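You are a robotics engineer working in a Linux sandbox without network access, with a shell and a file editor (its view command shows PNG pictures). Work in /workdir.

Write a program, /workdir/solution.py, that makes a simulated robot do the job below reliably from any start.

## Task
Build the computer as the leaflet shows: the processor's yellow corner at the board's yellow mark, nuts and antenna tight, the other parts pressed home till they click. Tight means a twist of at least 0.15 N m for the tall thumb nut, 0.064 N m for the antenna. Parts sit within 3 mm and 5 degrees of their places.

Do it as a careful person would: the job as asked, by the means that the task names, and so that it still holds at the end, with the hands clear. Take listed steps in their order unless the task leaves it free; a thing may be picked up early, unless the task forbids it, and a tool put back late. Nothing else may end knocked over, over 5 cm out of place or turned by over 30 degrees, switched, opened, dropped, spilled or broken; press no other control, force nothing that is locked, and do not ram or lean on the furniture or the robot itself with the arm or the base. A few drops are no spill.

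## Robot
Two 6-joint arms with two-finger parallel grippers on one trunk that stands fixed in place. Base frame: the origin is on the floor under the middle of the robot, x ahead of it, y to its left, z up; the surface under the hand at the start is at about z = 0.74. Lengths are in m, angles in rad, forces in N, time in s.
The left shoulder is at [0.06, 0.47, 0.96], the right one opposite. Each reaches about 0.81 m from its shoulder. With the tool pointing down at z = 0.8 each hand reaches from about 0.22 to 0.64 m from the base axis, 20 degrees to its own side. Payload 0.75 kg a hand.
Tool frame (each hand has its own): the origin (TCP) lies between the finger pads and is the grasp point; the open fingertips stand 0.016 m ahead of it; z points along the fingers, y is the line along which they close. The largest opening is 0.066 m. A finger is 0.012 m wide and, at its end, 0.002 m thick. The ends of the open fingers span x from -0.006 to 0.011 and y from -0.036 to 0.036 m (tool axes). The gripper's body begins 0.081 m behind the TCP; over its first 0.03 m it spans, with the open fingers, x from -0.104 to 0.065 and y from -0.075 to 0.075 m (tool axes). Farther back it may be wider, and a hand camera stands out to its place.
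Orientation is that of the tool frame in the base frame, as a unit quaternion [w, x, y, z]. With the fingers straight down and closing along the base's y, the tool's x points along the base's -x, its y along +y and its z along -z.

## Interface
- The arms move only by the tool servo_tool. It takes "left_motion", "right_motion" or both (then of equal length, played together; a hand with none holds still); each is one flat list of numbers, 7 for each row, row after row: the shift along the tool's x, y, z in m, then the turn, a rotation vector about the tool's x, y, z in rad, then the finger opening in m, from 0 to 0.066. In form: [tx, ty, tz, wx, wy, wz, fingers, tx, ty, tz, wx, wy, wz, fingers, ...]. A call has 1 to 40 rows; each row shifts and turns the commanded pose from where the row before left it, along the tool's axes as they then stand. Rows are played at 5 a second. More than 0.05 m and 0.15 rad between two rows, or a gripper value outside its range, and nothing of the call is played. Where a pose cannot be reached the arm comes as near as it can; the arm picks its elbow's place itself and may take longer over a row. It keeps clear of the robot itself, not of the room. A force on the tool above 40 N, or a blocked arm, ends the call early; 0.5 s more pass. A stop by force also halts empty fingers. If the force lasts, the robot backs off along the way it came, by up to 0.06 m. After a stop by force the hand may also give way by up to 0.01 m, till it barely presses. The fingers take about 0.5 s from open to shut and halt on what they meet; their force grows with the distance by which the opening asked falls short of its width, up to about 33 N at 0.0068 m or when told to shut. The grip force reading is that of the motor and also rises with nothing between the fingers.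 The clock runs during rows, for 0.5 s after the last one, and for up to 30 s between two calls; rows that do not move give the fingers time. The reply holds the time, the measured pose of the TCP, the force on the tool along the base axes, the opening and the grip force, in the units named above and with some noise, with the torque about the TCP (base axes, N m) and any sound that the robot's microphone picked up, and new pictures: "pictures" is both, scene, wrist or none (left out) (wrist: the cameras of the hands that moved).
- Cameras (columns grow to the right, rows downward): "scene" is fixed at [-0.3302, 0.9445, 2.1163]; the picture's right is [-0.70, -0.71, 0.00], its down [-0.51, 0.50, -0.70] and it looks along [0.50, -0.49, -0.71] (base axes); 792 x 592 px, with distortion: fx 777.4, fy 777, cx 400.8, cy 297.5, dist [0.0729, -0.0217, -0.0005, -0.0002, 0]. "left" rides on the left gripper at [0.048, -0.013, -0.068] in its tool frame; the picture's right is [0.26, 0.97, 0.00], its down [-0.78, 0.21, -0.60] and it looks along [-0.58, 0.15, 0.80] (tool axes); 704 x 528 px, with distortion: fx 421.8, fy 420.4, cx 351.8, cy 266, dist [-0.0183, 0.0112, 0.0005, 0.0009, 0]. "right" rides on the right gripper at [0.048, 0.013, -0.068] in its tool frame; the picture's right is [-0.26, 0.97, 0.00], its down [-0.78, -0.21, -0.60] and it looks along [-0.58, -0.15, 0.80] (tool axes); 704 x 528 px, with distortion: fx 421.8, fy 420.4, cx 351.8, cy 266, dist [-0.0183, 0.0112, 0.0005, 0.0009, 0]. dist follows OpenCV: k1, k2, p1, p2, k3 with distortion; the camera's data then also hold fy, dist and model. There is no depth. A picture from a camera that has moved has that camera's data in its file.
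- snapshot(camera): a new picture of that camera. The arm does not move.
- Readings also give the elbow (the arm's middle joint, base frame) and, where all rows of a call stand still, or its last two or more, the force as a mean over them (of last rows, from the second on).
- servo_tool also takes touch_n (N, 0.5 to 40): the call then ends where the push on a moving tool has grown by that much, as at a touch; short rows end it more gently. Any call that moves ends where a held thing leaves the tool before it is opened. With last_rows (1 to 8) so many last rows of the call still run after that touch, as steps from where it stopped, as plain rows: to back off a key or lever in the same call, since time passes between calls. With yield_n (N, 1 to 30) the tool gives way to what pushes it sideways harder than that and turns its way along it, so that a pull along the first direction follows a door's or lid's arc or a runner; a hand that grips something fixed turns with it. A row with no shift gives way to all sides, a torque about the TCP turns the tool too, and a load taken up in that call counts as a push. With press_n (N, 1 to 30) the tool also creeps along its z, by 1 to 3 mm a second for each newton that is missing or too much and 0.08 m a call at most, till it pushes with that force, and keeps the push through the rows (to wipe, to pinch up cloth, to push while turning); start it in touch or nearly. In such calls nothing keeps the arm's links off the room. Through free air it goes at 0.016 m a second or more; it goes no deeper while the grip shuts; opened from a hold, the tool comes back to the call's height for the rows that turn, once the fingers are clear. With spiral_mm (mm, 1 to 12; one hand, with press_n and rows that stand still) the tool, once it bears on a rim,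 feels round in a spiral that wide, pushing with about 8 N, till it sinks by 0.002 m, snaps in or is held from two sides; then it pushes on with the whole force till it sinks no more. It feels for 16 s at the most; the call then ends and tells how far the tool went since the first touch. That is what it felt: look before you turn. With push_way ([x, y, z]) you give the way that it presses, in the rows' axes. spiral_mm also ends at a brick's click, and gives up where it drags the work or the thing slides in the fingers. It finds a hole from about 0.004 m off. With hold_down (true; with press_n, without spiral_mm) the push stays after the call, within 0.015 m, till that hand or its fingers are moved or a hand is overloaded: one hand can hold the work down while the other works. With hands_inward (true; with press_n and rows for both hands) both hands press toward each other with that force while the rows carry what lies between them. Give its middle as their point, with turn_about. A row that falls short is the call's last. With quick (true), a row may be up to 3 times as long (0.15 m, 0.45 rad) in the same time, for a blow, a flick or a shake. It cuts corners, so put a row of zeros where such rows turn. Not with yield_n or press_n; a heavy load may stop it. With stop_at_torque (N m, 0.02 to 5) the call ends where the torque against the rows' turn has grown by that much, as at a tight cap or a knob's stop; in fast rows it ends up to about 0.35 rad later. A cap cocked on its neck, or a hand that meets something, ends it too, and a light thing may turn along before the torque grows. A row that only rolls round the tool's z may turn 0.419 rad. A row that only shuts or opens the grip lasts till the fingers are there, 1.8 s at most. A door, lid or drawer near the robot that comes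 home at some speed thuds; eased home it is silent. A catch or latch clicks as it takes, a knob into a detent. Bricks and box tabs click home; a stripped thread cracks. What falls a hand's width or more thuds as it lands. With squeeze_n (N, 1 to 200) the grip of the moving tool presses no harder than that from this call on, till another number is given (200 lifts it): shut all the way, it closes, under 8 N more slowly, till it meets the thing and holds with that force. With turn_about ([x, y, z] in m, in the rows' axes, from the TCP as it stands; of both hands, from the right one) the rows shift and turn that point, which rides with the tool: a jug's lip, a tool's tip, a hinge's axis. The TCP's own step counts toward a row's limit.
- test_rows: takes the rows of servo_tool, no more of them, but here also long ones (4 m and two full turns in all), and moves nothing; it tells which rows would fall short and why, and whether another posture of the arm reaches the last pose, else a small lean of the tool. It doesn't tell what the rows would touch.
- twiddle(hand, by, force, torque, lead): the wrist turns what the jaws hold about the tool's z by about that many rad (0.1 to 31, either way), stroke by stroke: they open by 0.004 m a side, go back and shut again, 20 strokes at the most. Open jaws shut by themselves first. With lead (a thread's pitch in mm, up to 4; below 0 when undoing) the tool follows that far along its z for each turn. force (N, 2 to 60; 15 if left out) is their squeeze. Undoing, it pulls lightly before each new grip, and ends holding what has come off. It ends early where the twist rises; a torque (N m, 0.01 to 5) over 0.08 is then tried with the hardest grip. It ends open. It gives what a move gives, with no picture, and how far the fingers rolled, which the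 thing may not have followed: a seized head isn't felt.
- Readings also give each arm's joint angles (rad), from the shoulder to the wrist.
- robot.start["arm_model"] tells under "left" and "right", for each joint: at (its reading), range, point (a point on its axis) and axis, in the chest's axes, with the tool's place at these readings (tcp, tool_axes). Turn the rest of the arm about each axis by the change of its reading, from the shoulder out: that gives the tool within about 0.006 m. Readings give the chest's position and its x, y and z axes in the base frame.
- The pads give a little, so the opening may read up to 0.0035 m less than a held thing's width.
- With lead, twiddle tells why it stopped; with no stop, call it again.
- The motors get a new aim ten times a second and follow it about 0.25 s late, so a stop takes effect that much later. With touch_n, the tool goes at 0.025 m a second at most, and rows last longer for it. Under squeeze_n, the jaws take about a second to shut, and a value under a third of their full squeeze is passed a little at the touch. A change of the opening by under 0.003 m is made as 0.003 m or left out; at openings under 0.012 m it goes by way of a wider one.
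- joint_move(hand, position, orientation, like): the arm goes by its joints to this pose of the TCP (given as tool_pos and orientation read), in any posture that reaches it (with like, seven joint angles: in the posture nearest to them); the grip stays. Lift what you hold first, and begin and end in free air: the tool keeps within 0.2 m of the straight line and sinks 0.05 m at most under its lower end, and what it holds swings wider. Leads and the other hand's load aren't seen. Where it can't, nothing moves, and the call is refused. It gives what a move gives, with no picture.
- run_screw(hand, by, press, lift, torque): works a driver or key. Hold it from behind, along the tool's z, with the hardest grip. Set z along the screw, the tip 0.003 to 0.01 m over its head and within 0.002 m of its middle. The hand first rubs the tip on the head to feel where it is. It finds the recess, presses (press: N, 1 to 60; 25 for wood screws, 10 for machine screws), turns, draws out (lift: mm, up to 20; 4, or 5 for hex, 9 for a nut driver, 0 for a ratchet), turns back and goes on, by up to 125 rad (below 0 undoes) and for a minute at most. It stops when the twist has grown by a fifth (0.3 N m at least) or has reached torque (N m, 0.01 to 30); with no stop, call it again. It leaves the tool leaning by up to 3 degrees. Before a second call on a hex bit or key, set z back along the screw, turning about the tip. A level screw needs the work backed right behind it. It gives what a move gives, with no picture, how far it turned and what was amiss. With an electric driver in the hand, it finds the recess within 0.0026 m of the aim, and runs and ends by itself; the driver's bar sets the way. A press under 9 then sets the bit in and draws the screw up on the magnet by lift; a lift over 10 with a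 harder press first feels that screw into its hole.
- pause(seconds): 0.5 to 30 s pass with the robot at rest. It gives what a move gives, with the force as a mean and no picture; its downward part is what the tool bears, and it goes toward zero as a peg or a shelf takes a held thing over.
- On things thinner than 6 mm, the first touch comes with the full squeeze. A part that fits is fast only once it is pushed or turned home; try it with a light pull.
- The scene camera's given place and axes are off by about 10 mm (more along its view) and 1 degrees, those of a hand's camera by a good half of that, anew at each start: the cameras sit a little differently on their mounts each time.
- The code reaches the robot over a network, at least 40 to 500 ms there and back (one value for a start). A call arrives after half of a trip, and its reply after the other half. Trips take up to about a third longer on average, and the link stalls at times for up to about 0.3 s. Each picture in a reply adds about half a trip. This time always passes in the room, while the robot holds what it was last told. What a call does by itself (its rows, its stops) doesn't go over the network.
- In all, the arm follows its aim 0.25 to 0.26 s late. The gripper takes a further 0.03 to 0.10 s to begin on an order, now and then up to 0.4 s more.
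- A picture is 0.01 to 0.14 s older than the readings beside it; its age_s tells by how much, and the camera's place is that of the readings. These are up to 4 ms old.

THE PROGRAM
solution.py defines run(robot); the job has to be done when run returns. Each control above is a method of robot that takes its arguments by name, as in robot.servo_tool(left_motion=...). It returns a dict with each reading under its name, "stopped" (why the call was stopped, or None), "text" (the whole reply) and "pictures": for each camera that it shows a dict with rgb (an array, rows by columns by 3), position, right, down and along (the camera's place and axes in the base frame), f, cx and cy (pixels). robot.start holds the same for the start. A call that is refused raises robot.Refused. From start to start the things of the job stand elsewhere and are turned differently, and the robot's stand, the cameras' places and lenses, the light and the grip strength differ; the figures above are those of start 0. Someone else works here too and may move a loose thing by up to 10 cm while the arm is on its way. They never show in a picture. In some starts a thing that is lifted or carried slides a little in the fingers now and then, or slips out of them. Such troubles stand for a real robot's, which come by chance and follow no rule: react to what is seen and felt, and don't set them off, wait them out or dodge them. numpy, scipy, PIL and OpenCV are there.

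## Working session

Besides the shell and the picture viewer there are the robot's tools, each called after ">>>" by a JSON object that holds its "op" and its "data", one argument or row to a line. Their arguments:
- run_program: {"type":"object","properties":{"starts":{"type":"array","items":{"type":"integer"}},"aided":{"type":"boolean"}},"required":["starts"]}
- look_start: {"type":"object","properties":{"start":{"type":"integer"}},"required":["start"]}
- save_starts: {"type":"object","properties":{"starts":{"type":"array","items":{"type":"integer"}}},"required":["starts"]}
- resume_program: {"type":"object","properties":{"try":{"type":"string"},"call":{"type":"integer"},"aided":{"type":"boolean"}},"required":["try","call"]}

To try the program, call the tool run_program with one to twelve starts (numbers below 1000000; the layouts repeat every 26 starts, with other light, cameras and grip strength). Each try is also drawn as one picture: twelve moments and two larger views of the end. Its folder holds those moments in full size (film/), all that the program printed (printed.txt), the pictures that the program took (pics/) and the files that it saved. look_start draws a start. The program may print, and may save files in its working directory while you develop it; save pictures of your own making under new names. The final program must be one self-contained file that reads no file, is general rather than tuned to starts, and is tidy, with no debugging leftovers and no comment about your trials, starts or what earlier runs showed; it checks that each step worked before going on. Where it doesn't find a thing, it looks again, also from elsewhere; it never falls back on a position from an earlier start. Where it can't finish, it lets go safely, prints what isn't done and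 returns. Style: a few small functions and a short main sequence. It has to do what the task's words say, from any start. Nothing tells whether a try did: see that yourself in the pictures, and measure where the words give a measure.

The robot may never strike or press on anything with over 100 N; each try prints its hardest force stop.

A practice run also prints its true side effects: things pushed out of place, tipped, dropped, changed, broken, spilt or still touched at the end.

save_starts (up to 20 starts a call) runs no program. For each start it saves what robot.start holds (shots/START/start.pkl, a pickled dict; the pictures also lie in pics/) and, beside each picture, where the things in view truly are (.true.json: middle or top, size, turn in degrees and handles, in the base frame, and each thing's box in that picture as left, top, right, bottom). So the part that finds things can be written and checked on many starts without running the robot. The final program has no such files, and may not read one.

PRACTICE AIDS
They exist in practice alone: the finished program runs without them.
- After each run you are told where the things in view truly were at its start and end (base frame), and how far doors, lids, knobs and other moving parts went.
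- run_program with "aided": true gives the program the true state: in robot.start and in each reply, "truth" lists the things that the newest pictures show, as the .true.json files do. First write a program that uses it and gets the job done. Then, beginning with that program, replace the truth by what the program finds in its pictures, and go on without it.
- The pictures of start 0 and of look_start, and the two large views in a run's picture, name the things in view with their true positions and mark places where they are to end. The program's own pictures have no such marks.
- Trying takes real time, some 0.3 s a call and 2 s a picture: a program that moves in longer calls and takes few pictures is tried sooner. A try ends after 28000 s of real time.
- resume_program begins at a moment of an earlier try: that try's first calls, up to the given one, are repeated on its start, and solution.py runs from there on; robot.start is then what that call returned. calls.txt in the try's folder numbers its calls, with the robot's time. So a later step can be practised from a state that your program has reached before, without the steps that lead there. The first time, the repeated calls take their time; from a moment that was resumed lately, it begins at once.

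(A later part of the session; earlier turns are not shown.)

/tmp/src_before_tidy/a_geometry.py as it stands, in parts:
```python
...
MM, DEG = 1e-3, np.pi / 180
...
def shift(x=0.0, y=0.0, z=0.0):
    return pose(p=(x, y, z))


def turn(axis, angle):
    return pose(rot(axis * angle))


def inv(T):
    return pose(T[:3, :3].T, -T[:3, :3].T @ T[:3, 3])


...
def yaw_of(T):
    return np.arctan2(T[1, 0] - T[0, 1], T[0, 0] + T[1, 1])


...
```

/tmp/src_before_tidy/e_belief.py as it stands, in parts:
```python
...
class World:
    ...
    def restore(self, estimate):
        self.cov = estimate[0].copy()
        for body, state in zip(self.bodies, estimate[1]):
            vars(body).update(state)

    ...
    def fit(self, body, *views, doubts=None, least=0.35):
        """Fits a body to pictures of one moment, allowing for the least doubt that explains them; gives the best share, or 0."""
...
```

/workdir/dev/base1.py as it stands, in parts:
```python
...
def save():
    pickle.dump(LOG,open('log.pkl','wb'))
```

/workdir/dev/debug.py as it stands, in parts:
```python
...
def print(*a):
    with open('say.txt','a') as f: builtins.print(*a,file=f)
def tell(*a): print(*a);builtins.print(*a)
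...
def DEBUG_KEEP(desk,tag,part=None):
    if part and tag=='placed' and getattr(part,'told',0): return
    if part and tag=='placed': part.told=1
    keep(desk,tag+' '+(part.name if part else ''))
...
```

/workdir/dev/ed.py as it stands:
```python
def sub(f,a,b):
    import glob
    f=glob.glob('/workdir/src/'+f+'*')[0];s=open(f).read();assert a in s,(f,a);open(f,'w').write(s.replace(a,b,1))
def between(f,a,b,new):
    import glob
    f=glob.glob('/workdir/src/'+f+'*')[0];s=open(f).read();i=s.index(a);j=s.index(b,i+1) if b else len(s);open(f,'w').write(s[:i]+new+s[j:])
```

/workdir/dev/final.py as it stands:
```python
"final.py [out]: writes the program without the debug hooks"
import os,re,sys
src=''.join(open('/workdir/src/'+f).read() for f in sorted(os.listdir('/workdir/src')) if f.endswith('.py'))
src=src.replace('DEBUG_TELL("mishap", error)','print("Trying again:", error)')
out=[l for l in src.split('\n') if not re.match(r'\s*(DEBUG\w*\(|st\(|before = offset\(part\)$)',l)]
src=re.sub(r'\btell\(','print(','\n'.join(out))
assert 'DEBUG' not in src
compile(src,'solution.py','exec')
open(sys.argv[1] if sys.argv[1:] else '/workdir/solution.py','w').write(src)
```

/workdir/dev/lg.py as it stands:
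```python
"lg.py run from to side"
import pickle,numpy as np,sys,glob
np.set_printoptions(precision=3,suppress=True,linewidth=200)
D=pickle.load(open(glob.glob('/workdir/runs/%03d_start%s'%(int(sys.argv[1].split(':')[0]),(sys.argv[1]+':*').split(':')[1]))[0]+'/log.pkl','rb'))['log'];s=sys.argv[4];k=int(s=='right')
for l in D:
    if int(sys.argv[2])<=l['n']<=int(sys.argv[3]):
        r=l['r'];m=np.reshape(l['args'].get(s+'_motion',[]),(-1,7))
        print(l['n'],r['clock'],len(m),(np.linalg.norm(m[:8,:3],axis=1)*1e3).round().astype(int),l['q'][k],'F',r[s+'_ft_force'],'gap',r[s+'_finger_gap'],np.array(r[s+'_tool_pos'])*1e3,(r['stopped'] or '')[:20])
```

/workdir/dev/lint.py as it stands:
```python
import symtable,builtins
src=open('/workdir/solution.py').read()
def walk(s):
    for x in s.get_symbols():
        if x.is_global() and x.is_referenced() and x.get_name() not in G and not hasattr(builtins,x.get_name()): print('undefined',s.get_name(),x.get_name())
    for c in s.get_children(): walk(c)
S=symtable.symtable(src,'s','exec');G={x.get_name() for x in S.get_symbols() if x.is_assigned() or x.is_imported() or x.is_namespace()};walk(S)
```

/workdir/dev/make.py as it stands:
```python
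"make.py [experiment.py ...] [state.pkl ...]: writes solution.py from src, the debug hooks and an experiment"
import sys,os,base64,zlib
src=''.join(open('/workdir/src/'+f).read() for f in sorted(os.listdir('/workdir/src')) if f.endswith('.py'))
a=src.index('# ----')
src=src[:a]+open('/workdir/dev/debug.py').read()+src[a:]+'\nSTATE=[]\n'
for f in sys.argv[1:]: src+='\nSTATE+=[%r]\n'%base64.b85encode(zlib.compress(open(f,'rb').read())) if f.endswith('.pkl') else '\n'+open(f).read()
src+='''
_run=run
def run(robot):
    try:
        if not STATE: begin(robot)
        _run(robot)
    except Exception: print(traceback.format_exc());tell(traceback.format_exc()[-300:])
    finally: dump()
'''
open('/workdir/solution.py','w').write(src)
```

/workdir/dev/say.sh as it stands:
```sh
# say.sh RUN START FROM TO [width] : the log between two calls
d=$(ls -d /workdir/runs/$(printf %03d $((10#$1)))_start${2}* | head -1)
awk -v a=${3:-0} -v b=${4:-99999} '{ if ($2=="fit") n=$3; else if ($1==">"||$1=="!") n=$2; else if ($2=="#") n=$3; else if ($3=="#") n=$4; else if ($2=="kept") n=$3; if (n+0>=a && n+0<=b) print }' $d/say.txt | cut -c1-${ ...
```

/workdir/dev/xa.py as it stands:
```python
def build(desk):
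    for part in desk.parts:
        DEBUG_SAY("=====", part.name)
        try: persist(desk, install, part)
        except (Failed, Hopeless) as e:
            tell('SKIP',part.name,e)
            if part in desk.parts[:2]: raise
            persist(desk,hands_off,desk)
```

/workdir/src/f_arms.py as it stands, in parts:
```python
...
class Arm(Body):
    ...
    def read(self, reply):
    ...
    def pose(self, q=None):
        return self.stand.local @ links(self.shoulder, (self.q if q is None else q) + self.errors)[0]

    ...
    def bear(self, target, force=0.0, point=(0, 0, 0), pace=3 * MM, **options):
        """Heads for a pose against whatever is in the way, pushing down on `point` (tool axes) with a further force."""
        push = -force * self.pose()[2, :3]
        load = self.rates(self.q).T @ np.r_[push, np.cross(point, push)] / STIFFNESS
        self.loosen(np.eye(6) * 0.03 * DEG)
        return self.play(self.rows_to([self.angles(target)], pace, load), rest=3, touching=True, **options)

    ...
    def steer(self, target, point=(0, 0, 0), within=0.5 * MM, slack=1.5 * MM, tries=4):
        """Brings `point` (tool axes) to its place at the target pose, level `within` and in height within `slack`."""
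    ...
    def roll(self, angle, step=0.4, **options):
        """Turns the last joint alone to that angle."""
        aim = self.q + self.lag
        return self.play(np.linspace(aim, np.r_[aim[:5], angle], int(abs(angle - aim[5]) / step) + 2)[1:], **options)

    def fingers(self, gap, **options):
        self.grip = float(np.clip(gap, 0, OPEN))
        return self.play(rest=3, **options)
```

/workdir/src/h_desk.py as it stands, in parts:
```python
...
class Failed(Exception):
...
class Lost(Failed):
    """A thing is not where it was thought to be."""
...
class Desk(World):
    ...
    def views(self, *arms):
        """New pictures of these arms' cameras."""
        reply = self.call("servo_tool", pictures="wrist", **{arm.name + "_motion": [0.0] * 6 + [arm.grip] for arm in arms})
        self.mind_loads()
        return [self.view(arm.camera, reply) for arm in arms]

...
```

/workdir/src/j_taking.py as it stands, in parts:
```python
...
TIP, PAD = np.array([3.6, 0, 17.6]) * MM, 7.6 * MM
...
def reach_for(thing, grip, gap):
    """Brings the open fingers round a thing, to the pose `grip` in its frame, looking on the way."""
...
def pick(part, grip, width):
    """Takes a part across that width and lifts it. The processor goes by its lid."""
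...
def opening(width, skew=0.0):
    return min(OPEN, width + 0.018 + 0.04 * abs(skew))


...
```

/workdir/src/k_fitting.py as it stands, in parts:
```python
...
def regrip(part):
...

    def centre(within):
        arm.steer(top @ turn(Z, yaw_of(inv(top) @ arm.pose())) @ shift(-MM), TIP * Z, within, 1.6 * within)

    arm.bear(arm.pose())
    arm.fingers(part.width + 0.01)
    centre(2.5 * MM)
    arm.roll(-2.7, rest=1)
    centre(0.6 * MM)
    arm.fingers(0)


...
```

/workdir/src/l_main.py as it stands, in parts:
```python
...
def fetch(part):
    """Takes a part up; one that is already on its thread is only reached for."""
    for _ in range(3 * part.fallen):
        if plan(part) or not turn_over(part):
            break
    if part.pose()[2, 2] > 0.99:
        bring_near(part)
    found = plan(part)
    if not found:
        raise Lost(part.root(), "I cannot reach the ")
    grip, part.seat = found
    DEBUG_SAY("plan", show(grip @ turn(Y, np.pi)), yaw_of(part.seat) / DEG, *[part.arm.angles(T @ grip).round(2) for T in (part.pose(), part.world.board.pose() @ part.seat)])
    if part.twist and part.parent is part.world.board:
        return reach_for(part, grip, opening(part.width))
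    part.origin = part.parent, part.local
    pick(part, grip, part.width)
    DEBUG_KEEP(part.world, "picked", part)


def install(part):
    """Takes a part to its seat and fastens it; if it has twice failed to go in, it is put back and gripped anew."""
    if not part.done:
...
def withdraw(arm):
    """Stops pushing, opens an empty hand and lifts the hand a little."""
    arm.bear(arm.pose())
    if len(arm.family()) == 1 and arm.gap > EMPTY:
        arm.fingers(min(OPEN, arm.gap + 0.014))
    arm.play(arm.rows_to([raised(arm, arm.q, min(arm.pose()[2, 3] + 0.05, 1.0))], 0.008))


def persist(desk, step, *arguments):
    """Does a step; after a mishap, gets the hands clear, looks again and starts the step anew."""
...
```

```bash
cd /workdir && python3 dev/lg.py 068:350 976 984 right; echo; python3 dev/lg.py 068:355 136 148 left; echo; bash dev/say.sh 068 352 70 110 200 | head -40; echo; bash dev/say.sh 068 354 70 112 200 | head -40
```

```text
976 1875.0 1 [0] [0.23  0.862 1.085 0.593 0.823 1.92 ] F [5.1, 0.1, 4.4] gap 0.0446 [ 651.8 -247.1  836.7] 
977 1877.2 6 [7 6 6 6 6 6] [0.23  0.926 1.095 0.642 0.774 1.847] F [0.6, 0.2, 4.3] gap 0.0446 [ 650.1 -245.8  799.2] 
978 1878.5 3 [3 0 0] [0.228 0.928 1.095 0.635 0.771 1.855] F [-1.5, -0.7, 3.4] gap 0.0446 [ 650.9 -248.2  797.9] 
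979 1879.7 3 [1 0 0] [0.228 0.928 1.095 0.637 0.774 1.859] F [-7.6, -1.6, 2.4] gap 0.0446 [ 650.1 -248.1  797.5] 
980 1881.0 3 [2 0 0] [0.227 0.928 1.095 0.639 0.776 1.852] F [-7.8, -1.0, 2.1] gap 0.0446 [ 650.  -247.9  797.6] 
981 1882.3 3 [2 0 0] [0.227 0.928 1.094 0.634 0.776 1.855] F [-16.2, -2.7, 1.8] gap 0.0446 [ 650.1 -248.6  797.3] 
982 1883.8 3 [2 0 0] [0.224 0.928 1.094 0.646 0.78  1.852] F [-11.9, -1.7, 0.3] gap 0.0446 [ 650.1 -248.7  798.1] 
983 1885.1 3 [1 0 0] [0.223 0.928 1.078 0.63  0.788 1.857] F [-15.0, -4.0, 2.5] gap 0.0446 [ 653.6 -250.   802.9] 
984 1886.6 0 [] [0.223 0.928 1.076 0.632 0.788 1.854] F [-10.6, -2.2, 2.6] gap 0.0446 [ 653.9 -249.7  803.2] 

136 238.6 1 [0] [-0.297  1.117  0.983  1.417  0.475 -1.758] F [-12.7, 4.3, 7.8] gap 0.0657 [756.5 351.  785.2] 
137 239.9 3 [2 0 0] [-0.294  1.119  0.981  1.429  0.472 -1.761] F [-11.4, 4.2, 6.1] gap 0.0657 [757.5 353.  784.9] 
138 241.0 3 [1 0 0] [-0.292  1.12   0.981  1.429  0.474 -1.777] F [2.3, -1.1, 2.7] gap 0.0657 [757.6 354.1 784.6] 
139 242.2 3 [2 0 0] [-0.293  1.124  0.976  1.405  0.48  -1.747] F [-14.7, 4.6, 7.0] gap 0.0657 [756.5 355.1 781.7] 
140 243.4 3 [23  0  0] [-0.293  1.123  0.984  1.428  0.479 -1.768] F [9.0, -3.6, -7.5] gap 0.0657 [755.9 355.3 780.9] 
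141 244.7 4 [9 9 9 6] [-0.293  1.143  0.978  1.465  0.471 -1.819] F [-13.0, 4.2, 7.9] gap 0.0657 [756.1 354.3 772.5] 
142 246.2 3 [4 0 0] [-0.295  1.156  0.963  1.449  0.472 -1.796] F [-13.5, 5.7, 8.4] gap 0.0657 [756.3 352.8 767.9] 
143 247.5 3 [1 0 0] [-0.295  1.159  0.958  1.452  0.474 -1.792] F [-13.5, 5.0, 6.9] gap 0.0657 [757.1 352.5 768.5] 
144 248.6 3 [1 0 0] [-0.295  1.161  0.954  1.445  0.477 -1.789] F [-9.4, 3.7, 5.9] gap 0.0657 [757.2 353.4 768. ] 
145 249.9 3 [22  0  0] [-0.295  1.16   0.955  1.456  0.477 -1.806] F [11.4, -2.2, -5.9] gap 0.0657 [757.6 353.1 768.9] 
146 251.1 3 [1 0 0] [-0.295  1.16   0.959  1.454  0.476 -1.796] F [13.1, -3.2, -7.6] gap 0.0657 [756.5 353.4 767. ] 
147 252.2 3 [1 0 0] [-0.295  1.16   0.972  1.466  0.474 -1.817] F [15.4, -4.6, -10.0] gap 0.0657 [754.1 353.6 763.2] 
148 253.6 4 [0 0 0 0] [-0.295  1.159  0.972  1.471  0.473 -1.826] F [13.6, -4.5, -8.7] gap 0.0657 [754.4 353.5 763.8] 

shut # 79 p [483.3  32.  779.6] lag [ 1.  5. -1. -6.  1.  7.] F [-3.6  2.9  4.2] gap 8.7
shut # 80 p [483.3  32.  779.6] lag [ 1.  5. -1. -6.  1.  7.] F [-3.4  2.9  4.3] gap 8.7
haul # 81 p [474.1  40.  779.2] lag [-10. -35.  17.  -4.   3.  11.] F [ 21.  -13.3  -7.2] gap 8.7
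haul # 82 p [471.2  41.8 779.7] lag [-18. -33.  13.  -9.  13.  17.] F [ 21.1 -11.2  -9.1] gap 8.7
haul # 83 p [470.2  41.7 779.2] lag [-25.  -0.   6. -15.  20.  23.] F [10.9 -1.   0.3] gap 8.7
haul # 84 p [467.2  41.7 780.2] lag [-32.   1.   6. -20.   5.  25.] F [-3.1 12.3  0.6] gap 8.7
haul # 85 p [452.6  44.1 779.2] lag [-37. -35.  14.  -8.   8.  25.] F [22.2 -7.6 -5.2] gap 8.7
haul # 86 p [433.   48.4 781.6] lag [-32. -32.  17. -22.  10.  45.] F [21.  -8.2 -5.8] gap 8.7
haul # 87 p [416.4  53.1 783.4] lag [-30. -28.  20. -16.  11.  33.] F [21.3 -8.  -5.8] gap 9.0
haul # 88 p [399.1  60.2 783. ] lag [-28. -22.  18. -12.  14.  28.] F [20.9 -9.4 -5.4] gap 9.2
haul # 89 p [383.3  67.1 780.6] lag [-28. -23.  21. -14.  14.  46.] F [19.8 -7.3 -4.1] gap 9.9
  ! 90 servo_tool {} stopped in row 5 (left hand): the held thing left the tool; the commanded pose is now the measured one []
   . fit 94 left board 0.47 900 u 4.2 [-2.2  8.4  0.3  0.  -0.  10.8]
   . fit 94 left board 0.9 900 u 3.1 [20.  13.2  0.7  0.  -0.1 10.9]
   . slid board [41.2  0.1 -0.2 -0.  -0.  10.9] from home [-107.3   23.2   -0.5   -0.    -0.    -2.1]
94 mishap the board has not come along
== kept 94 mishap  t 190.8
   . left travel [0.373 0.058 0.829] spare 0.0082 1
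   . fit 102 left board 0.9 900 u 1.0 [-0.4 -0.2 -0.2  0.   0.   0.1]
   . fit 104 left board 0.87 900 u 0.9 [ 0.1  0.1 -0.1  0.   0.   0.1]
   . at grip [ 0.  -0.3  0.2  0.4  0.1 -0.5]

haul # 70 p [417.4 136.9 781.4] lag [-27. -24.  14.  -0.  19.  13.] F [19.5 -4.7 -9.3] gap 8.7
haul # 71 p [401.  138.3 780.8] lag [-28. -23.  14.   7.  17.   6.] F [22.3 -7.1 -6.7] gap 8.7
haul # 72 p [385.  138.5 780.6] lag [-29. -26.  25.  -7.   9.  16.] F [20.2 -4.9 -6.7] gap 8.7
haul # 73 p [363.8 140.4 780.9] lag [-28. -18.  12.   8.  16.  -2.] F [21.4 -5.1 -6.7] gap 8.7
haul # 74 p [349.5 139.  780.7] lag [-30. -18.  15.  13.  17.  -7.] F [20.1 -4.7 -4.7] gap 8.7
   . fit 78 left board 0.88 900 u 1.3 [0.2 0.4 0.2 0.1 0.  0.4]
   . slid board [ 2.2 -0.8  0.3  0.  -0.   0.4] from home [-143.8    3.5   -1.    -0.     0.1   -3.7]
== kept 78 drawn  t 143.8
   . ===== processor
   . plan [-12.4   0.   19.4   0.  -55.    0. ] 0.0 [-0.5   1.18  0.84  1.1   0.82 -1.62] [-0.99  0.68  1.94  1.66  0.81 -2.49]
   . left travel [0.706 0.265 0.804] spare 0.007 3
   . fit 80 left processor stand 0.97 359 u 1.3 [-1.   0.5 -0.4  0.1  0.1  0.1]
   . fit 80 left processor 0.99 349 u 0.4 [-0.2 -0.   0.1 -0.   0.2  0.1]
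   . fit 82 left processor stand 0.84 530 u 3.6 [ 0.3 -0.  -0.8  0.2 -0.  -0.1]
   . fit 82 left processor 0.83 374 u 1.0 [ 0.2  0.  -0.2  0.2 -0.5 -0. ]
   . at grip [ 0.4  0.2  0.5 -0.1 -0.3 -0.1]
   . on ledge [ 0.8  0.2  0.3 -0.1  0.4  0.1]
shut # 88 p [705.3 265.1 773.1] lag [  0. -23.   8.   6.  -3. -14.] F [-2.3  1.6 -1.3] gap 38.8
shut # 89 p [705.2 265.  773.3] lag [ -0. -22.   8.   9.  -3. -14.] F [-1.5  0.7 -1.1] gap 38.8
89 mishap the fingers have missed the processor
== kept 89 mishap  t 163.9
   . plan [-12.4   0.   19.4   0.  -55.    0. ] 0.0 [-0.5   1.18  0.84  1.1   0.82 -1.63] [-0.99  0.68  1.94  1.66  0.81 -2.49]
   . left travel [0.706 0.265 0.804] spare 0.0073 1
   . fit 97 left processor stand 0.95 393 u 1.1 [-0.2 -0.   0.2 -0.   0.1  0.1]
   . fit 97 left processor 0.97 371 u 0.8 [-0.3 -0.   0.1 -0.   0.3  0.2]
   . fit 99 left processor stand 0.88 545 u 2.0 [-0.  -0.  -0.4  0.1 -0.  -0.1]
   . fit 99 left processor 0.84 371 u 0.6 [ 0.1 -0.  -0.1  0.2 -0.3  0.1]
   . at grip [ 0.  -0.1  0.  -0.   0.  -0.3]
   . on ledge [ 0.3  0.3 -0.2 -0.1 -0.1 -0.2]
shut # 108 p [705.  264.8 774. ] lag [-0. 10. -1. -6. -2. -1.] F [-9.8  5.   7.1] gap 32.9
shut # 109 p [705.1 264.7 773.9] lag [-0. 10.  0. -6. -2. -1.] F [-7.5  4.7  7.2] gap 32.9
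haul # 110 p [704.  264.6 776.5] lag [  1. -48.  17.   4.  -4.  -7.] F [ 17.3  -9.8 -10.7] gap 32.9
haul # 111 p [704.9 264.6 786.8] lag [  3. -47.  18.   6.  -9.  -7.] F [ 21.5 -13.2 -11.5] gap 32.9
haul # 112 p [702.9 264.8 797. ] lag [  4. -38.  -1.  -1.  -2.  -0.] F [12.1 -8.1 -8.1] gap 32.9
```

```bash
cd /workdir && cat > /tmp/e1.py <<'E'
exec(open('/workdir/dev/ed.py').read())
sub('k','''    def centre(within):
        arm.steer(top @ turn(Z, yaw_of(inv(top) @ arm.pose())) @ shift(-MM), TIP * Z, within, 1.6 * within)

    arm.bear(arm.pose())
    arm.fingers(part.width + 0.01)
    centre(2.5 * MM)
    arm.roll(-2.7, rest=1)
    centre(0.6 * MM)
    arm.fingers(0)
''','''    def centred():
        return top @ turn(Z, yaw_of(inv(top) @ arm.pose())) @ shift(-MM)

    arm.bear(arm.pose())
    arm.fingers(part.width + 0.01)
    arm.steer(centred(), TIP * Z, 2.5 * MM, 4 * MM)
    arm.roll(-2.7, rest=1)
    arm.steer(centred(), TIP * Z, 0.6 * MM, 1 * MM)
    arm.fingers(0)
    if (arm.pose() - top)[2, 3] > 2.5 * MM:
        arm.bear(centred())
''')
sub('l','''    if part.twist and part.parent is part.world.board:
        return reach_for(part, grip, opening(part.width))
    part.origin = part.parent, part.local
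    pick(part, grip, part.width)
    DEBUG_KEEP(part.world, "picked", part)
''','''    if part.twist and part.parent is part.world.board:
        reach_for(part, grip, opening(part.width))
        if not part.world.fit(part, *part.world.views(part.arm)):
            raise Lost(part)
    else:
        part.origin = part.parent, part.local
        pick(part, grip, part.width)
        DEBUG_KEEP(part.world, "picked", part)
''')
E
python3 /tmp/e1.py; grep -n "== kept" runs/068_start351/say.txt | head -8; sed -n 238,246p runs/068_start351/calls.txt | cut -c1-150
cat > dev/xh.py <<'E'
def run(robot):
    desk=restore(robot)
    part=[p for p in desk.parts if not p.done][0]
    try:
        withdraw(part.arm);persist(desk,install,part)
    except (Failed,Hopeless) as e: tell('stop',e)
    persist(desk,hands_off,desk)
E
python3 dev/make.py dev/xh.py runs/068_start351/k243.pkl
```

```text
142:== kept 36 surveyed  t 90.7
181:== kept 95 drawn  t 198.4
197:== kept 116 picked processor t 235.5
243:== kept 138 placed processor t 281.9
258:== kept 160 picked cooler t 323.1
296:== kept 181 placed cooler t 374.8
310:== kept 204 picked thumb nut t 418.9
347:== kept 243 mishap  t 502.5
238 492.5 s servo_tool
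239 494.1 s servo_tool
240 495.5 s servo_tool
241 497.0 s servo_tool
242 498.6 s servo_tool
243 502.5 s servo_tool
244 504.2 s servo_tool
245 506.5 s servo_tool
246 508.2 s servo_tool
```

>>> {"op": "resume_program", "data": {
  "try": "068_start351",
  "call": 243,
  "aided": true
}}

```text
start 351: the program ran to its end; ended at 908 s after 184 calls; force stops 0; side effects: none; picture: runs/069_start351/film.png
truly, at the start (base frame, m): processor middle [0.685, 0.243, 0.759], turned -111.0 degrees; cooler middle [0.732, 0.33, 0.754], turned -101.0 degrees; tall thumb nut middle [0.631, 0.393, 0.76], turned -60.0 degrees; tall thumb nut middle [0.61, 0.302, 0.76], turned -124.0 degrees; cooler fan middle [0.776, 0.436, 0.748], turned -95.0 degrees; red memory stick middle [0.498, 0.303, 0.763], turned -86.0 degrees; white memory stick middle [0.495, 0.341, 0.763], turned -86.0 degrees; white memory stick middle [0.501, 0.265, 0.763], turned -86.0 degrees; red memory stick middle [0.504, 0.227, 0.763], turned -86.0 degrees; graphics card middle [0.707, -0.326, 0.782], turned -95.0 degrees; sound card middle [0.658, -0.321, 0.773], turned -95.0 degrees; teal drive middle [0.543, -0.23, 0.794], turned -81.0 degrees; teal drive middle [0.55, -0.278, 0.794], turned -81.0 degrees; purple heat sink middle [0.491, -0.362, 0.748], turned -70.0 degrees; yellow flash stick middle [0.385, -0.131, 0.77], turned -121.0 degrees; antenna middle [0.355, -0.182, 0.801], turned -121.0 degrees
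truly, at the end (base frame, m): cooler middle [0.425, 0.074, 0.783], turned -89.0 degrees; tall thumb nut middle [0.471, 0.074, 0.793], turned -152.0 degrees; tall thumb nut middle [0.61, 0.302, 0.76], turned -124.0 degrees; cooler fan middle [0.776, 0.436, 0.748], turned -95.0 degrees; red memory stick middle [0.498, 0.303, 0.763], turned -86.0 degrees; white memory stick middle [0.501, 0.265, 0.763], turned -86.0 degrees; red memory stick middle [0.504, 0.227, 0.763], turned -86.0 degrees; graphics card middle [0.707, -0.326, 0.782], turned -95.0 degrees; sound card middle [0.658, -0.321, 0.773], turned -95.0 degrees; teal drive middle [0.543, -0.23, 0.794], turned -81.0 degrees; teal drive middle [0.55, -0.278, 0.794], turned -81.0 degrees; purple heat sink middle [0.491, -0.362, 0.748], turned -70.0 degrees; yellow flash stick middle [0.375, -0.164, 0.77], turned -133.0 degrees; antenna middle [0.334, -0.208, 0.801], turned -134.0 degrees; memory holder middle [0.499, 0.284, 0.75], turned -86.0 degrees; antenna holder middle [0.355, -0.186, 0.751], turned -133.0 degrees
260 mishap I have lost the thumb nut
288 mishap the fingers do not get round the thumb nut
calls 427 pictures 19 clock 907.5 cpu 12
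```

```bash
cd /workdir && cat dev/xc.py; python3 dev/make.py dev/xc.py runs/068_start351/k204.pkl; grep -v "fit " runs/069_start351/say.txt | head -60 | cut -c1-200
```

```text
def run(robot):
    desk=restore(robot)
    part=[p for p in desk.parts if not p.done][0]
    try: persist(desk,install,part)
    except (Failed,Hopeless) as e: tell('stop',e)
    persist(desk,hands_off,desk)
   . plan [ -2.6   0.   44.3   0.  -15.    0. ] -30.0 [-0.79  0.74  1.26  0.06  0.88 -0.35] [-0.79  0.75  1.26  0.06  0.87 -0.35]
   . left travel [0.466 0.073 0.865] spare 0.0069 1
   . at grip [-1.2 -0.6 -0.6  0.1 -0.1  0.4]
260 mishap I have lost the thumb nut
== kept 260 mishap  t 532.9
   . left travel [0.359 0.189 0.969] spare 0.007 1
   . recognise thumb nut 0.6869 0.7123 [0.431 0.065 0.792] 94 90
   . recognise thumb nut 0.5208 0.6626 [0.556 0.062 0.79 ] 174 90
   . recognise thumb nut 0.6271 0.6559 [0.564 0.058 0.782] 176 90
   . recognise thumb nut 0.0 0.6528 [0.401 0.093 0.787] -8 90
   . recognise thumb nut 0.5505 0.8654 [0.512 0.088 0.816] -173 135
   . recognise thumb nut 0.5023 0.8581 [0.517 0.079 0.808] 36 140
   . recognise thumb nut 0.6175 0.8114 [0.529 0.072 0.799] -62 142
   . recognise thumb nut 0.6679 0.804 [0.546 0.064 0.785] -142 67
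   . found thumb nut [ 547.8   63.3  785.5   78.8  -43.5 -122.5] 70 true z -8 [-47.7  34.1  43.3] 82
   . left travel [0.414 0.035 0.925] spare 0.007 1
   . recognise thumb nut 0.3403 1.0947 [0.436 0.096 0.788] 169 90
   . recognise thumb nut 0.1948 1.0831 [0.424 0.11  0.787] 96 90
   . recognise thumb nut 0.3117 1.0828 [0.393 0.092 0.787] 80 90
   . recognise thumb nut 0.3333 1.0764 [0.406 0.07  0.787] 42 90
   . recognise thumb nut 0.4178 1.1389 [0.448 0.089 0.781] 109 67
   . recognise thumb nut 0.403 1.0897 [0.437 0.058 0.794] 80 101
   . recognise thumb nut 0.9319 1.0477 [0.59  0.034 0.747] 35 81
   . recognise thumb nut 0.3346 1.0116 [0.443 0.109 0.786] -85 85
   . found thumb nut [590.1  33.5 747.7 -24.8 -78.4  29. ] 81 true z -8 [-6.7  0.5  1.8] 82
   . left travel [0.568 0.127 0.941] spare 0.007 1
   . recognise thumb nut 0.8311 1.0986 [0.593 0.035 0.751] -180 90
   . recognise thumb nut 0.3533 0.7535 [0.563 0.034 0.78 ] 180 180
   . recognise thumb nut 0.0 0.711 [0.431 0.089 0.752] -107 0
   . recognise thumb nut 0.275 0.6998 [0.545 0.03  0.75 ] -79 90
   . recognise thumb nut 0.8281 1.3453 [0.592 0.034 0.746] 35 82
   . recognise thumb nut 0.3619 0.7555 [0.545 0.029 0.76 ] -136 104
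   . recognise thumb nut 0.2671 0.7266 [0.565 0.044 0.782] -55 162
   . recognise thumb nut 0.4694 0.7148 [0.583 0.048 0.771] 100 126
   . found thumb nut [592.8  33.9 745.2 -24.4 -79.2  28.9] 82 true z -8 [-4.1  0.7 -0.9] 82
   . left travel [0.494 0.071 0.899] spare 0.007 1
   . plan [  6.1  -3.5  41.7  58.  -15.5 140. ] 120.0 [-0.84  1.09  0.9   0.61  0.74  1.85] [-0.54  0.73  1.51 -1.12  0.74  1.77]
   . left travel [0.552 0.035 0.804] spare 0.0055 1
   . at grip [ 13.1  10.7 -15.6  -1.4   1.1  -0.5]
288 mishap the fingers do not get round the thumb nut
== kept 288 mishap  t 602.3
   . plan [  5.   -2.9  42.8   9.2  34.2 -29.1] 120.0 [-0.87  1.07  1.03  0.95  0.66 -1.65] [-0.59  0.73  1.42 -0.79  0.76 -1.7 ]
   . left travel [0.551 0.035 0.807] spare 0.0056 2
   . at grip [-0.8 -0.5 -0.  -0.1 -0.2  0.5]
shut # 310 p [549.7  34.7 758.4] lag [-0.  5.  3.  4. -6. 14.] F [-5.5  9.5  5. ] gap 19.7
shut # 311 p [549.7  34.7 758.4] lag [-0.  5.  3.  6. -6. 10.] F [-6.2  8.5  5.6] gap 19.7
haul # 312 p [547.8  37.4 760.8] lag [ -1. -41.   6.  13.  -5.   8.] F [ 9.2 -9.  -8.8] gap 19.7
haul # 313 p [550.2  36.  771.4] lag [ -2. -39.   5.  16. -11.  10.] F [ 11.  -13.5  -7.5] gap 19.7
haul # 314 p [550.4  34.1 781.8] lag [ -2. -43.  10.  11. -10.   9.] F [  8.5 -10.7  -8.8] gap 19.7
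haul # 315 p [549.8  33.4 794.5] lag [ -2. -44.  10.   5.  -4.  18.] F [ 13.7 -15.5  -8.7] gap 19.7
== kept 315 picked thumb nut t 653.1
   . left travel [0.468 0.079 0.857] spare 0.0053 3
   . watch 54
   . right travel [0.399 0.018 0.876] spare 0.007 1
   . right travel [0.399 0.018 0.876] spare 0.007 1
  > 318 [ 1.9  0.6 40.3  0.5  0.3  1. ] [ 1.1  0.7 38.6  0.3 -0.9  1. ] 0.83 F [-3.9  1.4  2.7] true z 72 [-4.   1.2 -1.3] 1
  > 320 [ 1.3  1.6 11.9  0.4 -0.7 -0.3] [ 1.4  1.7 11.9  0.5 -0.7 -0.3] 0.82 F [-1.9  1.9  2.5] true z 45 [-3.9  0.8 -1. ] 1
  > 325 [ 0.6 -0.2 11.7  0.3 -0.3 -0.2] [ 0.3 -0.5 11.7  0.3 -0.3 -0.2] 0.79 F [-12.   7.   1.] true z 45 [-2.7  1.  -1.2] 0
  > 331 [ 0.8  0.1  5.6 -0.1 -0.1  0.1] [ 0.1  0.1  5.4 -0.1 -0.2  0.1] 0.78 F [ 4.6 -1.9  6.1] true z 39 [-3.6  1.  -1.5] 0
   . right travel [ 0.3  -0.46  1.02] spare 0.007 1
```

>>> {"op": "resume_program", "data": {
  "try": "068_start351",
  "call": 204,
  "aided": true
}}

```text
start 351: the program ran to its end; ended at 699 s after 126 calls; force stops 0; side effects: none; picture: runs/070_start351/film.png
truly, at the start (base frame, m): processor middle [0.685, 0.243, 0.759], turned -111.0 degrees; cooler middle [0.732, 0.33, 0.754], turned -101.0 degrees; tall thumb nut middle [0.631, 0.393, 0.76], turned -60.0 degrees; tall thumb nut middle [0.61, 0.302, 0.76], turned -124.0 degrees; cooler fan middle [0.776, 0.436, 0.748], turned -95.0 degrees; red memory stick middle [0.498, 0.303, 0.763], turned -86.0 degrees; white memory stick middle [0.495, 0.341, 0.763], turned -86.0 degrees; white memory stick middle [0.501, 0.265, 0.763], turned -86.0 degrees; red memory stick middle [0.504, 0.227, 0.763], turned -86.0 degrees; graphics card middle [0.707, -0.326, 0.782], turned -95.0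 degrees; sound card middle [0.658, -0.321, 0.773], turned -95.0 degrees; teal drive middle [0.543, -0.23, 0.794], turned -81.0 degrees; teal drive middle [0.55, -0.278, 0.794], turned -81.0 degrees; purple heat sink middle [0.491, -0.362, 0.748], turned -70.0 degrees; yellow flash stick middle [0.385, -0.131, 0.77], turned -121.0 degrees; antenna middle [0.355, -0.182, 0.801], turned -121.0 degrees
truly, at the end (base frame, m): cooler middle [0.425, 0.074, 0.783], turned -89.0 degrees; tall thumb nut middle [0.471, 0.073, 0.793], turned -113.0 degrees; tall thumb nut middle [0.61, 0.302, 0.76], turned -124.0 degrees; cooler fan middle [0.776, 0.436, 0.748], turned -95.0 degrees; red memory stick middle [0.498, 0.303, 0.763], turned -86.0 degrees; white memory stick middle [0.501, 0.265, 0.763], turned -86.0 degrees; red memory stick middle [0.504, 0.227, 0.763], turned -86.0 degrees; graphics card middle [0.707, -0.326, 0.782], turned -95.0 degrees; sound card middle [0.658, -0.321, 0.773], turned -95.0 degrees; teal drive middle [0.543, -0.23, 0.794], turned -81.0 degrees; teal drive middle [0.55, -0.278, 0.794], turned -81.0 degrees; purple heat sink middle [0.491, -0.362, 0.748], turned -70.0 degrees; yellow flash stick middle [0.375, -0.164, 0.77], turned -133.0 degrees; antenna middle [0.334, -0.208, 0.801], turned -134.0 degrees; memory holder middle [0.499, 0.284, 0.75], turned -86.0 degrees; antenna holder middle [0.355, -0.186, 0.751], turned -133.0 degrees
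calls 330 pictures 14 clock 699.2 cpu 4
```

```bash
cd /workdir && cat src/c_parts.py; cat dev/landed.py | head -40
```

```text
# ---------------------------------------------------------------- the kit (mm; x away from the robot, y left)

TABLE, GREEN, GOLD, CREAM = (160, 192, 218), (50, 112, 76), (182, 155, 65), (235, 238, 225)
RED, WHITE, GREY, BLUE = (160, 58, 52), (215, 222, 222), (175, 190, 197), (53, 102, 175)
YELLOW, TRAY, CAGE, STEEL = (215, 190, 68), (78, 82, 88), (140, 150, 160), (195, 198, 200)
BLACK, BRASS, COPPER, ORANGE = (50, 53, 58), (115, 95, 35), (120, 72, 45), (185, 108, 55)
TEAL, PURPLE, SHROUD, DARK = (50, 145, 157), (112, 70, 175), (75, 82, 93), (22, 24, 26)
ALLOY = (160, 163, 163)
DECK, PCB, STUD = 10.5, 20.0, 46.0


def tint(colour, factor):
    return tuple(np.multiply(colour, factor))


def slot(x, y, inner, outer, colour):
    return frame(x, y, inner, outer, (PCB, PCB + 6.8), colour, tint(colour, 0.5))


def board():
    solids = [box((-169.4, 79.2), (-181.4, 117.2), (3, DECK), TRAY), box((-162.6, 72.4), (-118.3, 109.6), (PCB - 0.3, PCB), GREEN),
              *frame(0, 0, (21, 21), (25, 25), (PCB, 25.5), CREAM), box(21, 21, (PCB, 22.6), tint(CREAM, 0.85)),
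              box(18, 18, (22.6, 22.7), GOLD), prism([(-18.7, 35.2), (-35.2, 35.2), (-35.2, 18.7)], (PCB, PCB + 0.1), YELLOW),
              *slot(-90, 20, (2.6, 45.1), (4.55, 48.4), GREY), *slot(-150, 35, (2.6, 17.6), (4.55, 20.9), BLUE),
              *frame(-122, -96.1, (31.5, 11.7), (35, 13.9), (PCB, 22.5), BLACK),
              *frame(-80.1, -155, (2.8, 6.5), (7.9, 12), (DECK, 22.5), STEEL, DARK),
              post(-140.1, -155, 5.85, (DECK, 20.6), BRASS, sides=6), post(-140.1, -155, 2.85, (20.6, 27.8), BRASS)]
    for s in (-1, 1):
        solids += slot(-2.1, 58 * s, (66, 2.55), (69.3, 4.55), WHITE) + slot(-2.1, 81 * s, (66, 2.55), (69.3, 4.55), RED)
        solids += [post(STUD * s, 0, 4.95, (PCB, 28), tint(GREEN, 0.8)), post(STUD * s, 0, 4.95, (28, 28.1), STEEL),
                   post(STUD * s, 0, 3, (28.1, 42), STEEL)]
        solids += frame(19.9, -151.4 + 15.5 * s, (35.6, 4.6), (41.9, 12), (DECK, 32.7), CAGE, DARK)
    return solids + [box((-22, 61.8), (-155, -147.8), (DECK, 32.7), CAGE)]


def processor():
    return [box(18, 18, (0, 0.4), GREEN, DULL), box(19.9, 19.9, (0.4, 1.9), GREEN, OUTLINED),
            box(16.75, 16.75, (1.9, 5.1), GREEN, DULL), box(16.75, 16.75, (5.1, 5.2), ALLOY),
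            prism([(-15.5, 15.5), (-4.4, 15.5), (-15.5, 4.4)], (5.8, 5.85), YELLOW)]


def pedestal():
    return [box(24.8, 24.8, (0, 3.6), TRAY, OUTLINED), box(12, 12, (3.6, 16), tint(TRAY, 0.7), DULL)]


def cooler():
    solids = [box(28, 28, (0, 5.2), COPPER), box(26, 26, (5.2, 5.7), tint(COPPER, 0.5), DULL)]
    solids += [box(28, (y - 0.75, y + 0.75), (5.2, 28), ALLOY, SHARP if abs(y) > 22 else DULL) for y in np.linspace(-27.25, 27.25, 15)]
    for s in (-1, 1):
        solids += pierced(STUD * s, 3.9, (10, 11), (0, 3), ALLOY) + [box((28 * s, 36 * s), 11, (0, 3), ALLOY)]
    return solids


def nut():
    return [post(0, 0, 5.95, (0, 29.3), BLACK), post(0, 0, 10.45, (29.3, 39.1), BLACK), post(0, 0, 10.45, (39.1, 40), BLACK, 0.91),
            post(0, 0, 3.2, (40, 40.05), DARK)]


def fan():
    struts = [box(x, y, (0, 0.1), BLACK, DULL) for x, y in ((25, 2), (2, 25), (8, 8))]
    blades = [post(0, 0, 23, (15.5, 16), ORANGE, look=DULL), post(0, 0, 23, (0.1, 0.2), COPPER, look=DULL)]
    return struts + [box(28, 28, (0.2, 15.5), BLACK)] + blades


def memory(colour):
    labels = [box((5 * s, 55 * s), 3.6, (20.3, 27.2), BLACK) for s in (-1, 1)]
    return [box(64.5, 0.8, (0, 6), GOLD), box(66.2, 3.45, (6, 36), colour)] + labels


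def drive():
    return [box(35, 4, (0, 100), TEAL)]


def flash():
    return [box(2.3, 6, (0, 12.2), STEEL)] + rounded(4.35, 9.35, (12.2, 51.2), 1.2, YELLOW)


def antenna():
    return [post(0, 0, 7.7, (0, 12), BRASS), post(0, 0, 6.75, (12, 52.5), BLACK, 0.965), post(0, 0, 6.5, (52.5, 93), BLACK, 0.66)]


def heat_sink():
    fins = [box(31, (y - 1.05, y + 1.05), (6.9, 15.1), PURPLE) for y in np.linspace(-9.95, 9.95, 5)]
    return fins + [box(31, 11, (0, 6.9), PURPLE), box(28, 10, (6.9, 13), tint(PURPLE, 0.4), DULL)]


def graphics_card():
    fans = [post(0, 0, 29, (0, 0.05), DARK, sides=28).placed(shift(-0.0258, 0.038 * s, 0.0395) @ turn(Y, -np.pi / 2)) for s in (-1, 1)]
    return fans + [box(0.8, 44, (0, 7), GOLD), box(0.9, 80, (7, 75), tint(GREEN, 0.5)), box((-25.8, -1), 79.7, (9.3, 71.8), SHROUD)]


def sound_card():
    return [box(0.8, 16.6, (0, 7), GOLD), box(0.9, 49.7, (7, 55.7), BLUE, OUTLINED), box(3.8, 34.9, (8.3, 46.3), BLUE, OUTLINED)]


def rack(x, y, height):
    return [box(x, y, (0, height), TRAY)]


def memory_rack():
    return rack(75, 75, 20)


def drive_rack():
    return rack(43, 50, 22)


def holder():
    return rack(18, 55, 15)


def card_rack():
    return rack(55, 90, 26)


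def trunk():
    """The room that the robot keeps its hands out of."""
    shoulders = [post(60, y, 115, (810, 1000), DARK, sides=12, look=DULL) for y in (-470, 470)]
    return shoulders + [box((-300, 160), 600, (740, 810), TABLE, DULL)]


def hand(gap):
    """Fingers, rail, cameras and wrist in the tool frame."""
    def strut(tip, knee, y, z):
        rings = ((tip, (0, 1.8), 17.6), (knee, y, z))
        return [[(x[0], y[0], z), (x[0], y[1], z), (x[1], y[1], z), (x[1], y[0], z)] for x, y, z in rings]

    pieces = [(*strut((8.5, 2), (19.55, 9.95), (4.9, 27), -39), SHARP), (*strut((-1.3, 3), (-25, -9.3), (6.4, 23.5), -48), SHARP)]
    for knuckle in ([(19, -36.5), (25, -45), (27.5, -51), (27, -57), (21, -60), (10, -42)],
                    [(-22, -40), (-30, -51), (-30, -57), (-21, -60), (-8, -46)], [(-21, -58), (21, -58), (21, -82), (-21, -82)]):
        pieces.append(([(x, 5, z) for x, z in knuckle], [(x, 25, z) for x, z in knuckle], DULL))
    fingers = [Solid(*(np.array([a, b]) + (0, gap / MM / 2, 0)) * (1, s, 1), DARK, look) for a, b, look in pieces for s in (-1, 1)]
    body = [((-30, 24), 75, (-115, -81)), ((-104, -30), 25, (-160, -96)), ((-35, 35), 35, (-215, -115)), ((24, 62), 25, (-100, -86))]
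    return fingers + [box(*extents, DARK, DULL) for extents in body]
"how the dropped parts of a run lie (truth), with crops"
exec(open('/workdir/dev/replay.py').read())
import re
run=int(sys.argv[1]);rows=[];crops=[]
for d in sorted(glob.glob(f'/workdir/runs/{run:03d}_start*')):
    start=int(d.split('start')[1]);log={l['n']:l for l in pickle.load(open(d+'/log.pkl','rb'))['log']};at=None
    for l in open(d+'/say.txt'):
        if l.startswith('DROPPED'): name=l[8:l.index(' [')];at=np.array(l[l.index('[')+1:l.index(']')].split(),float)[:3]*MM;ks=[]
        m=re.match(r'== kept (\d+) looked',l)
        if m:
            ks.append(int(m[1]))
            if len(ks)==2:
                g=[x for k in ks for x in things(log[k]['r']) if name.split()[-1] in x['name'] and (name!='cooler' or x['name']=='cooler') and name.split()[0] in x['name']]
                x=min(g,key=lambda x:norm((x['centre']-at)[:2])) if g else None
                rows.append(dict(start=start,name=name,at=at,ks=ks,truth=x))
                print(start,'%-18s'%name,'from z %3.0f'%(at[2]*1e3-740),*(['moved %3.0f'%(norm((x['centre']-at)[:2])*1e3),'z %3.0f'%(x['centre'][2]*1e3-740),'tilt',x['tilt']] if x else ['not seen']))
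pickle.dump(rows,open(f'/workdir/dev/landed{run}.pkl','wb'));print(rows[0]['truth'])
```

```bash
cd /workdir && python3 -c "
from PIL import Image
im=Image.open('runs/067_start1011/film.png');print(im.size)
w,h=im.size
s=min(1,1400/max(w,h));im.resize((int(w*s),int(h*s))).save('dev/s.png')"; ls runs/067_start1011 runs/067_start1011/film
```

```text
(1280, 1000)
runs/067_start1011:
calls.txt
film
film.png
pics
printed.txt
solution.py

runs/067_start1011/film:
00_0s.png
01_49s.png
02_99s.png
03_161s.png
04_262s.png
05_406s.png
06_659s.png
07_823s.png
08_1018s.png
09_1255s.png
10_1549s.png
11_1857s.png
```

View /workdir/dev/s.png

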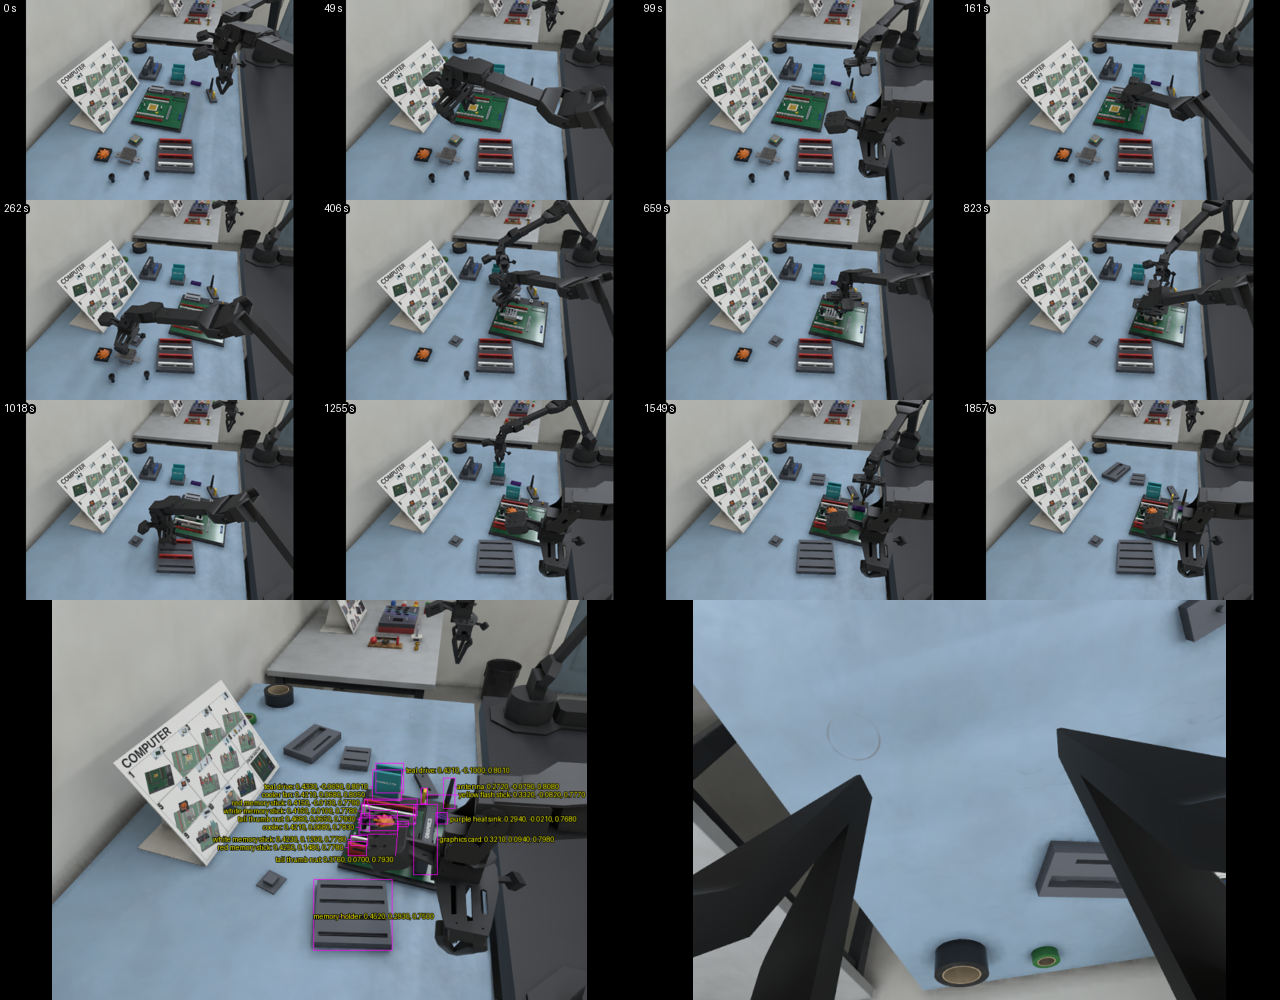

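```bash
cd /workdir && python3 dev/final.py && python3 dev/lint.py; diff dev/final_067.py solution.py; grep -n "DEBUG\|st(\"" solution.py | head; python3 -c "import ast;ast.parse(open('solution.py').read())"; sed -n 1,30p solution.py
```

```text
1665,1666c1665,1666
<     def centre(within):
<         arm.steer(top @ turn(Z, yaw_of(inv(top) @ arm.pose())) @ shift(-MM), TIP * Z, within, 1.6 * within)
---
>     def centred():
>         return top @ turn(Z, yaw_of(inv(top) @ arm.pose())) @ shift(-MM)
1670c1670
<     centre(2.5 * MM)
---
>     arm.steer(centred(), TIP * Z, 2.5 * MM, 4 * MM)
1672c1672
<     centre(0.6 * MM)
---
>     arm.steer(centred(), TIP * Z, 0.6 * MM, 1 * MM)
1673a1674,1675
>     if (arm.pose() - top)[2, 3] > 2.5 * MM:
>         arm.bear(centred())
1801,1803c1803,1808
<         return reach_for(part, grip, opening(part.width))
<     part.origin = part.parent, part.local
<     pick(part, grip, part.width)
---
>         reach_for(part, grip, opening(part.width))
>         if not part.world.fit(part, *part.world.views(part.arm)):
>             raise Lost(part)
>     else:
>         part.origin = part.parent, part.local
>         pick(part, grip, part.width)
"""Builds the toy computer of the leaflet with two soft arms and their hand cameras.

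Every part, the board and the fingers are known as 3D shapes. Fitting their edges to the hand
camera's pictures tells where a part stands, how it sits in the fingers and where its seat is.
"""
import copy
import itertools

import cv2
import numpy as np
from scipy.spatial import ConvexHull
from scipy.spatial.transform import Rotation

MM, DEG = 1e-3, np.pi / 180
TABLE_Z = 0.74
X, Y, Z = np.eye(3)
norm = np.linalg.norm


# ---------------------------------------------------------------- poses

def rot(vector):
    return cv2.Rodrigues(np.asarray(vector, float))[0]


def rotvec(R):
    return Rotation.from_matrix(R[:3, :3]).as_rotvec()


def pose(R=np.eye(3), p=(0, 0, 0)):
```

```bash
cd /workdir && cat > dev/xi.py <<'E'
_regrip=regrip
def regrip(part):
    _regrip(part)
    part.count=getattr(part,'count',0)+1
    if part.count==3: raise Failed('forced retry '+part.name)
E
python3 dev/make.py dev/xa.py dev/xi.py
```

```text
(no output)
```

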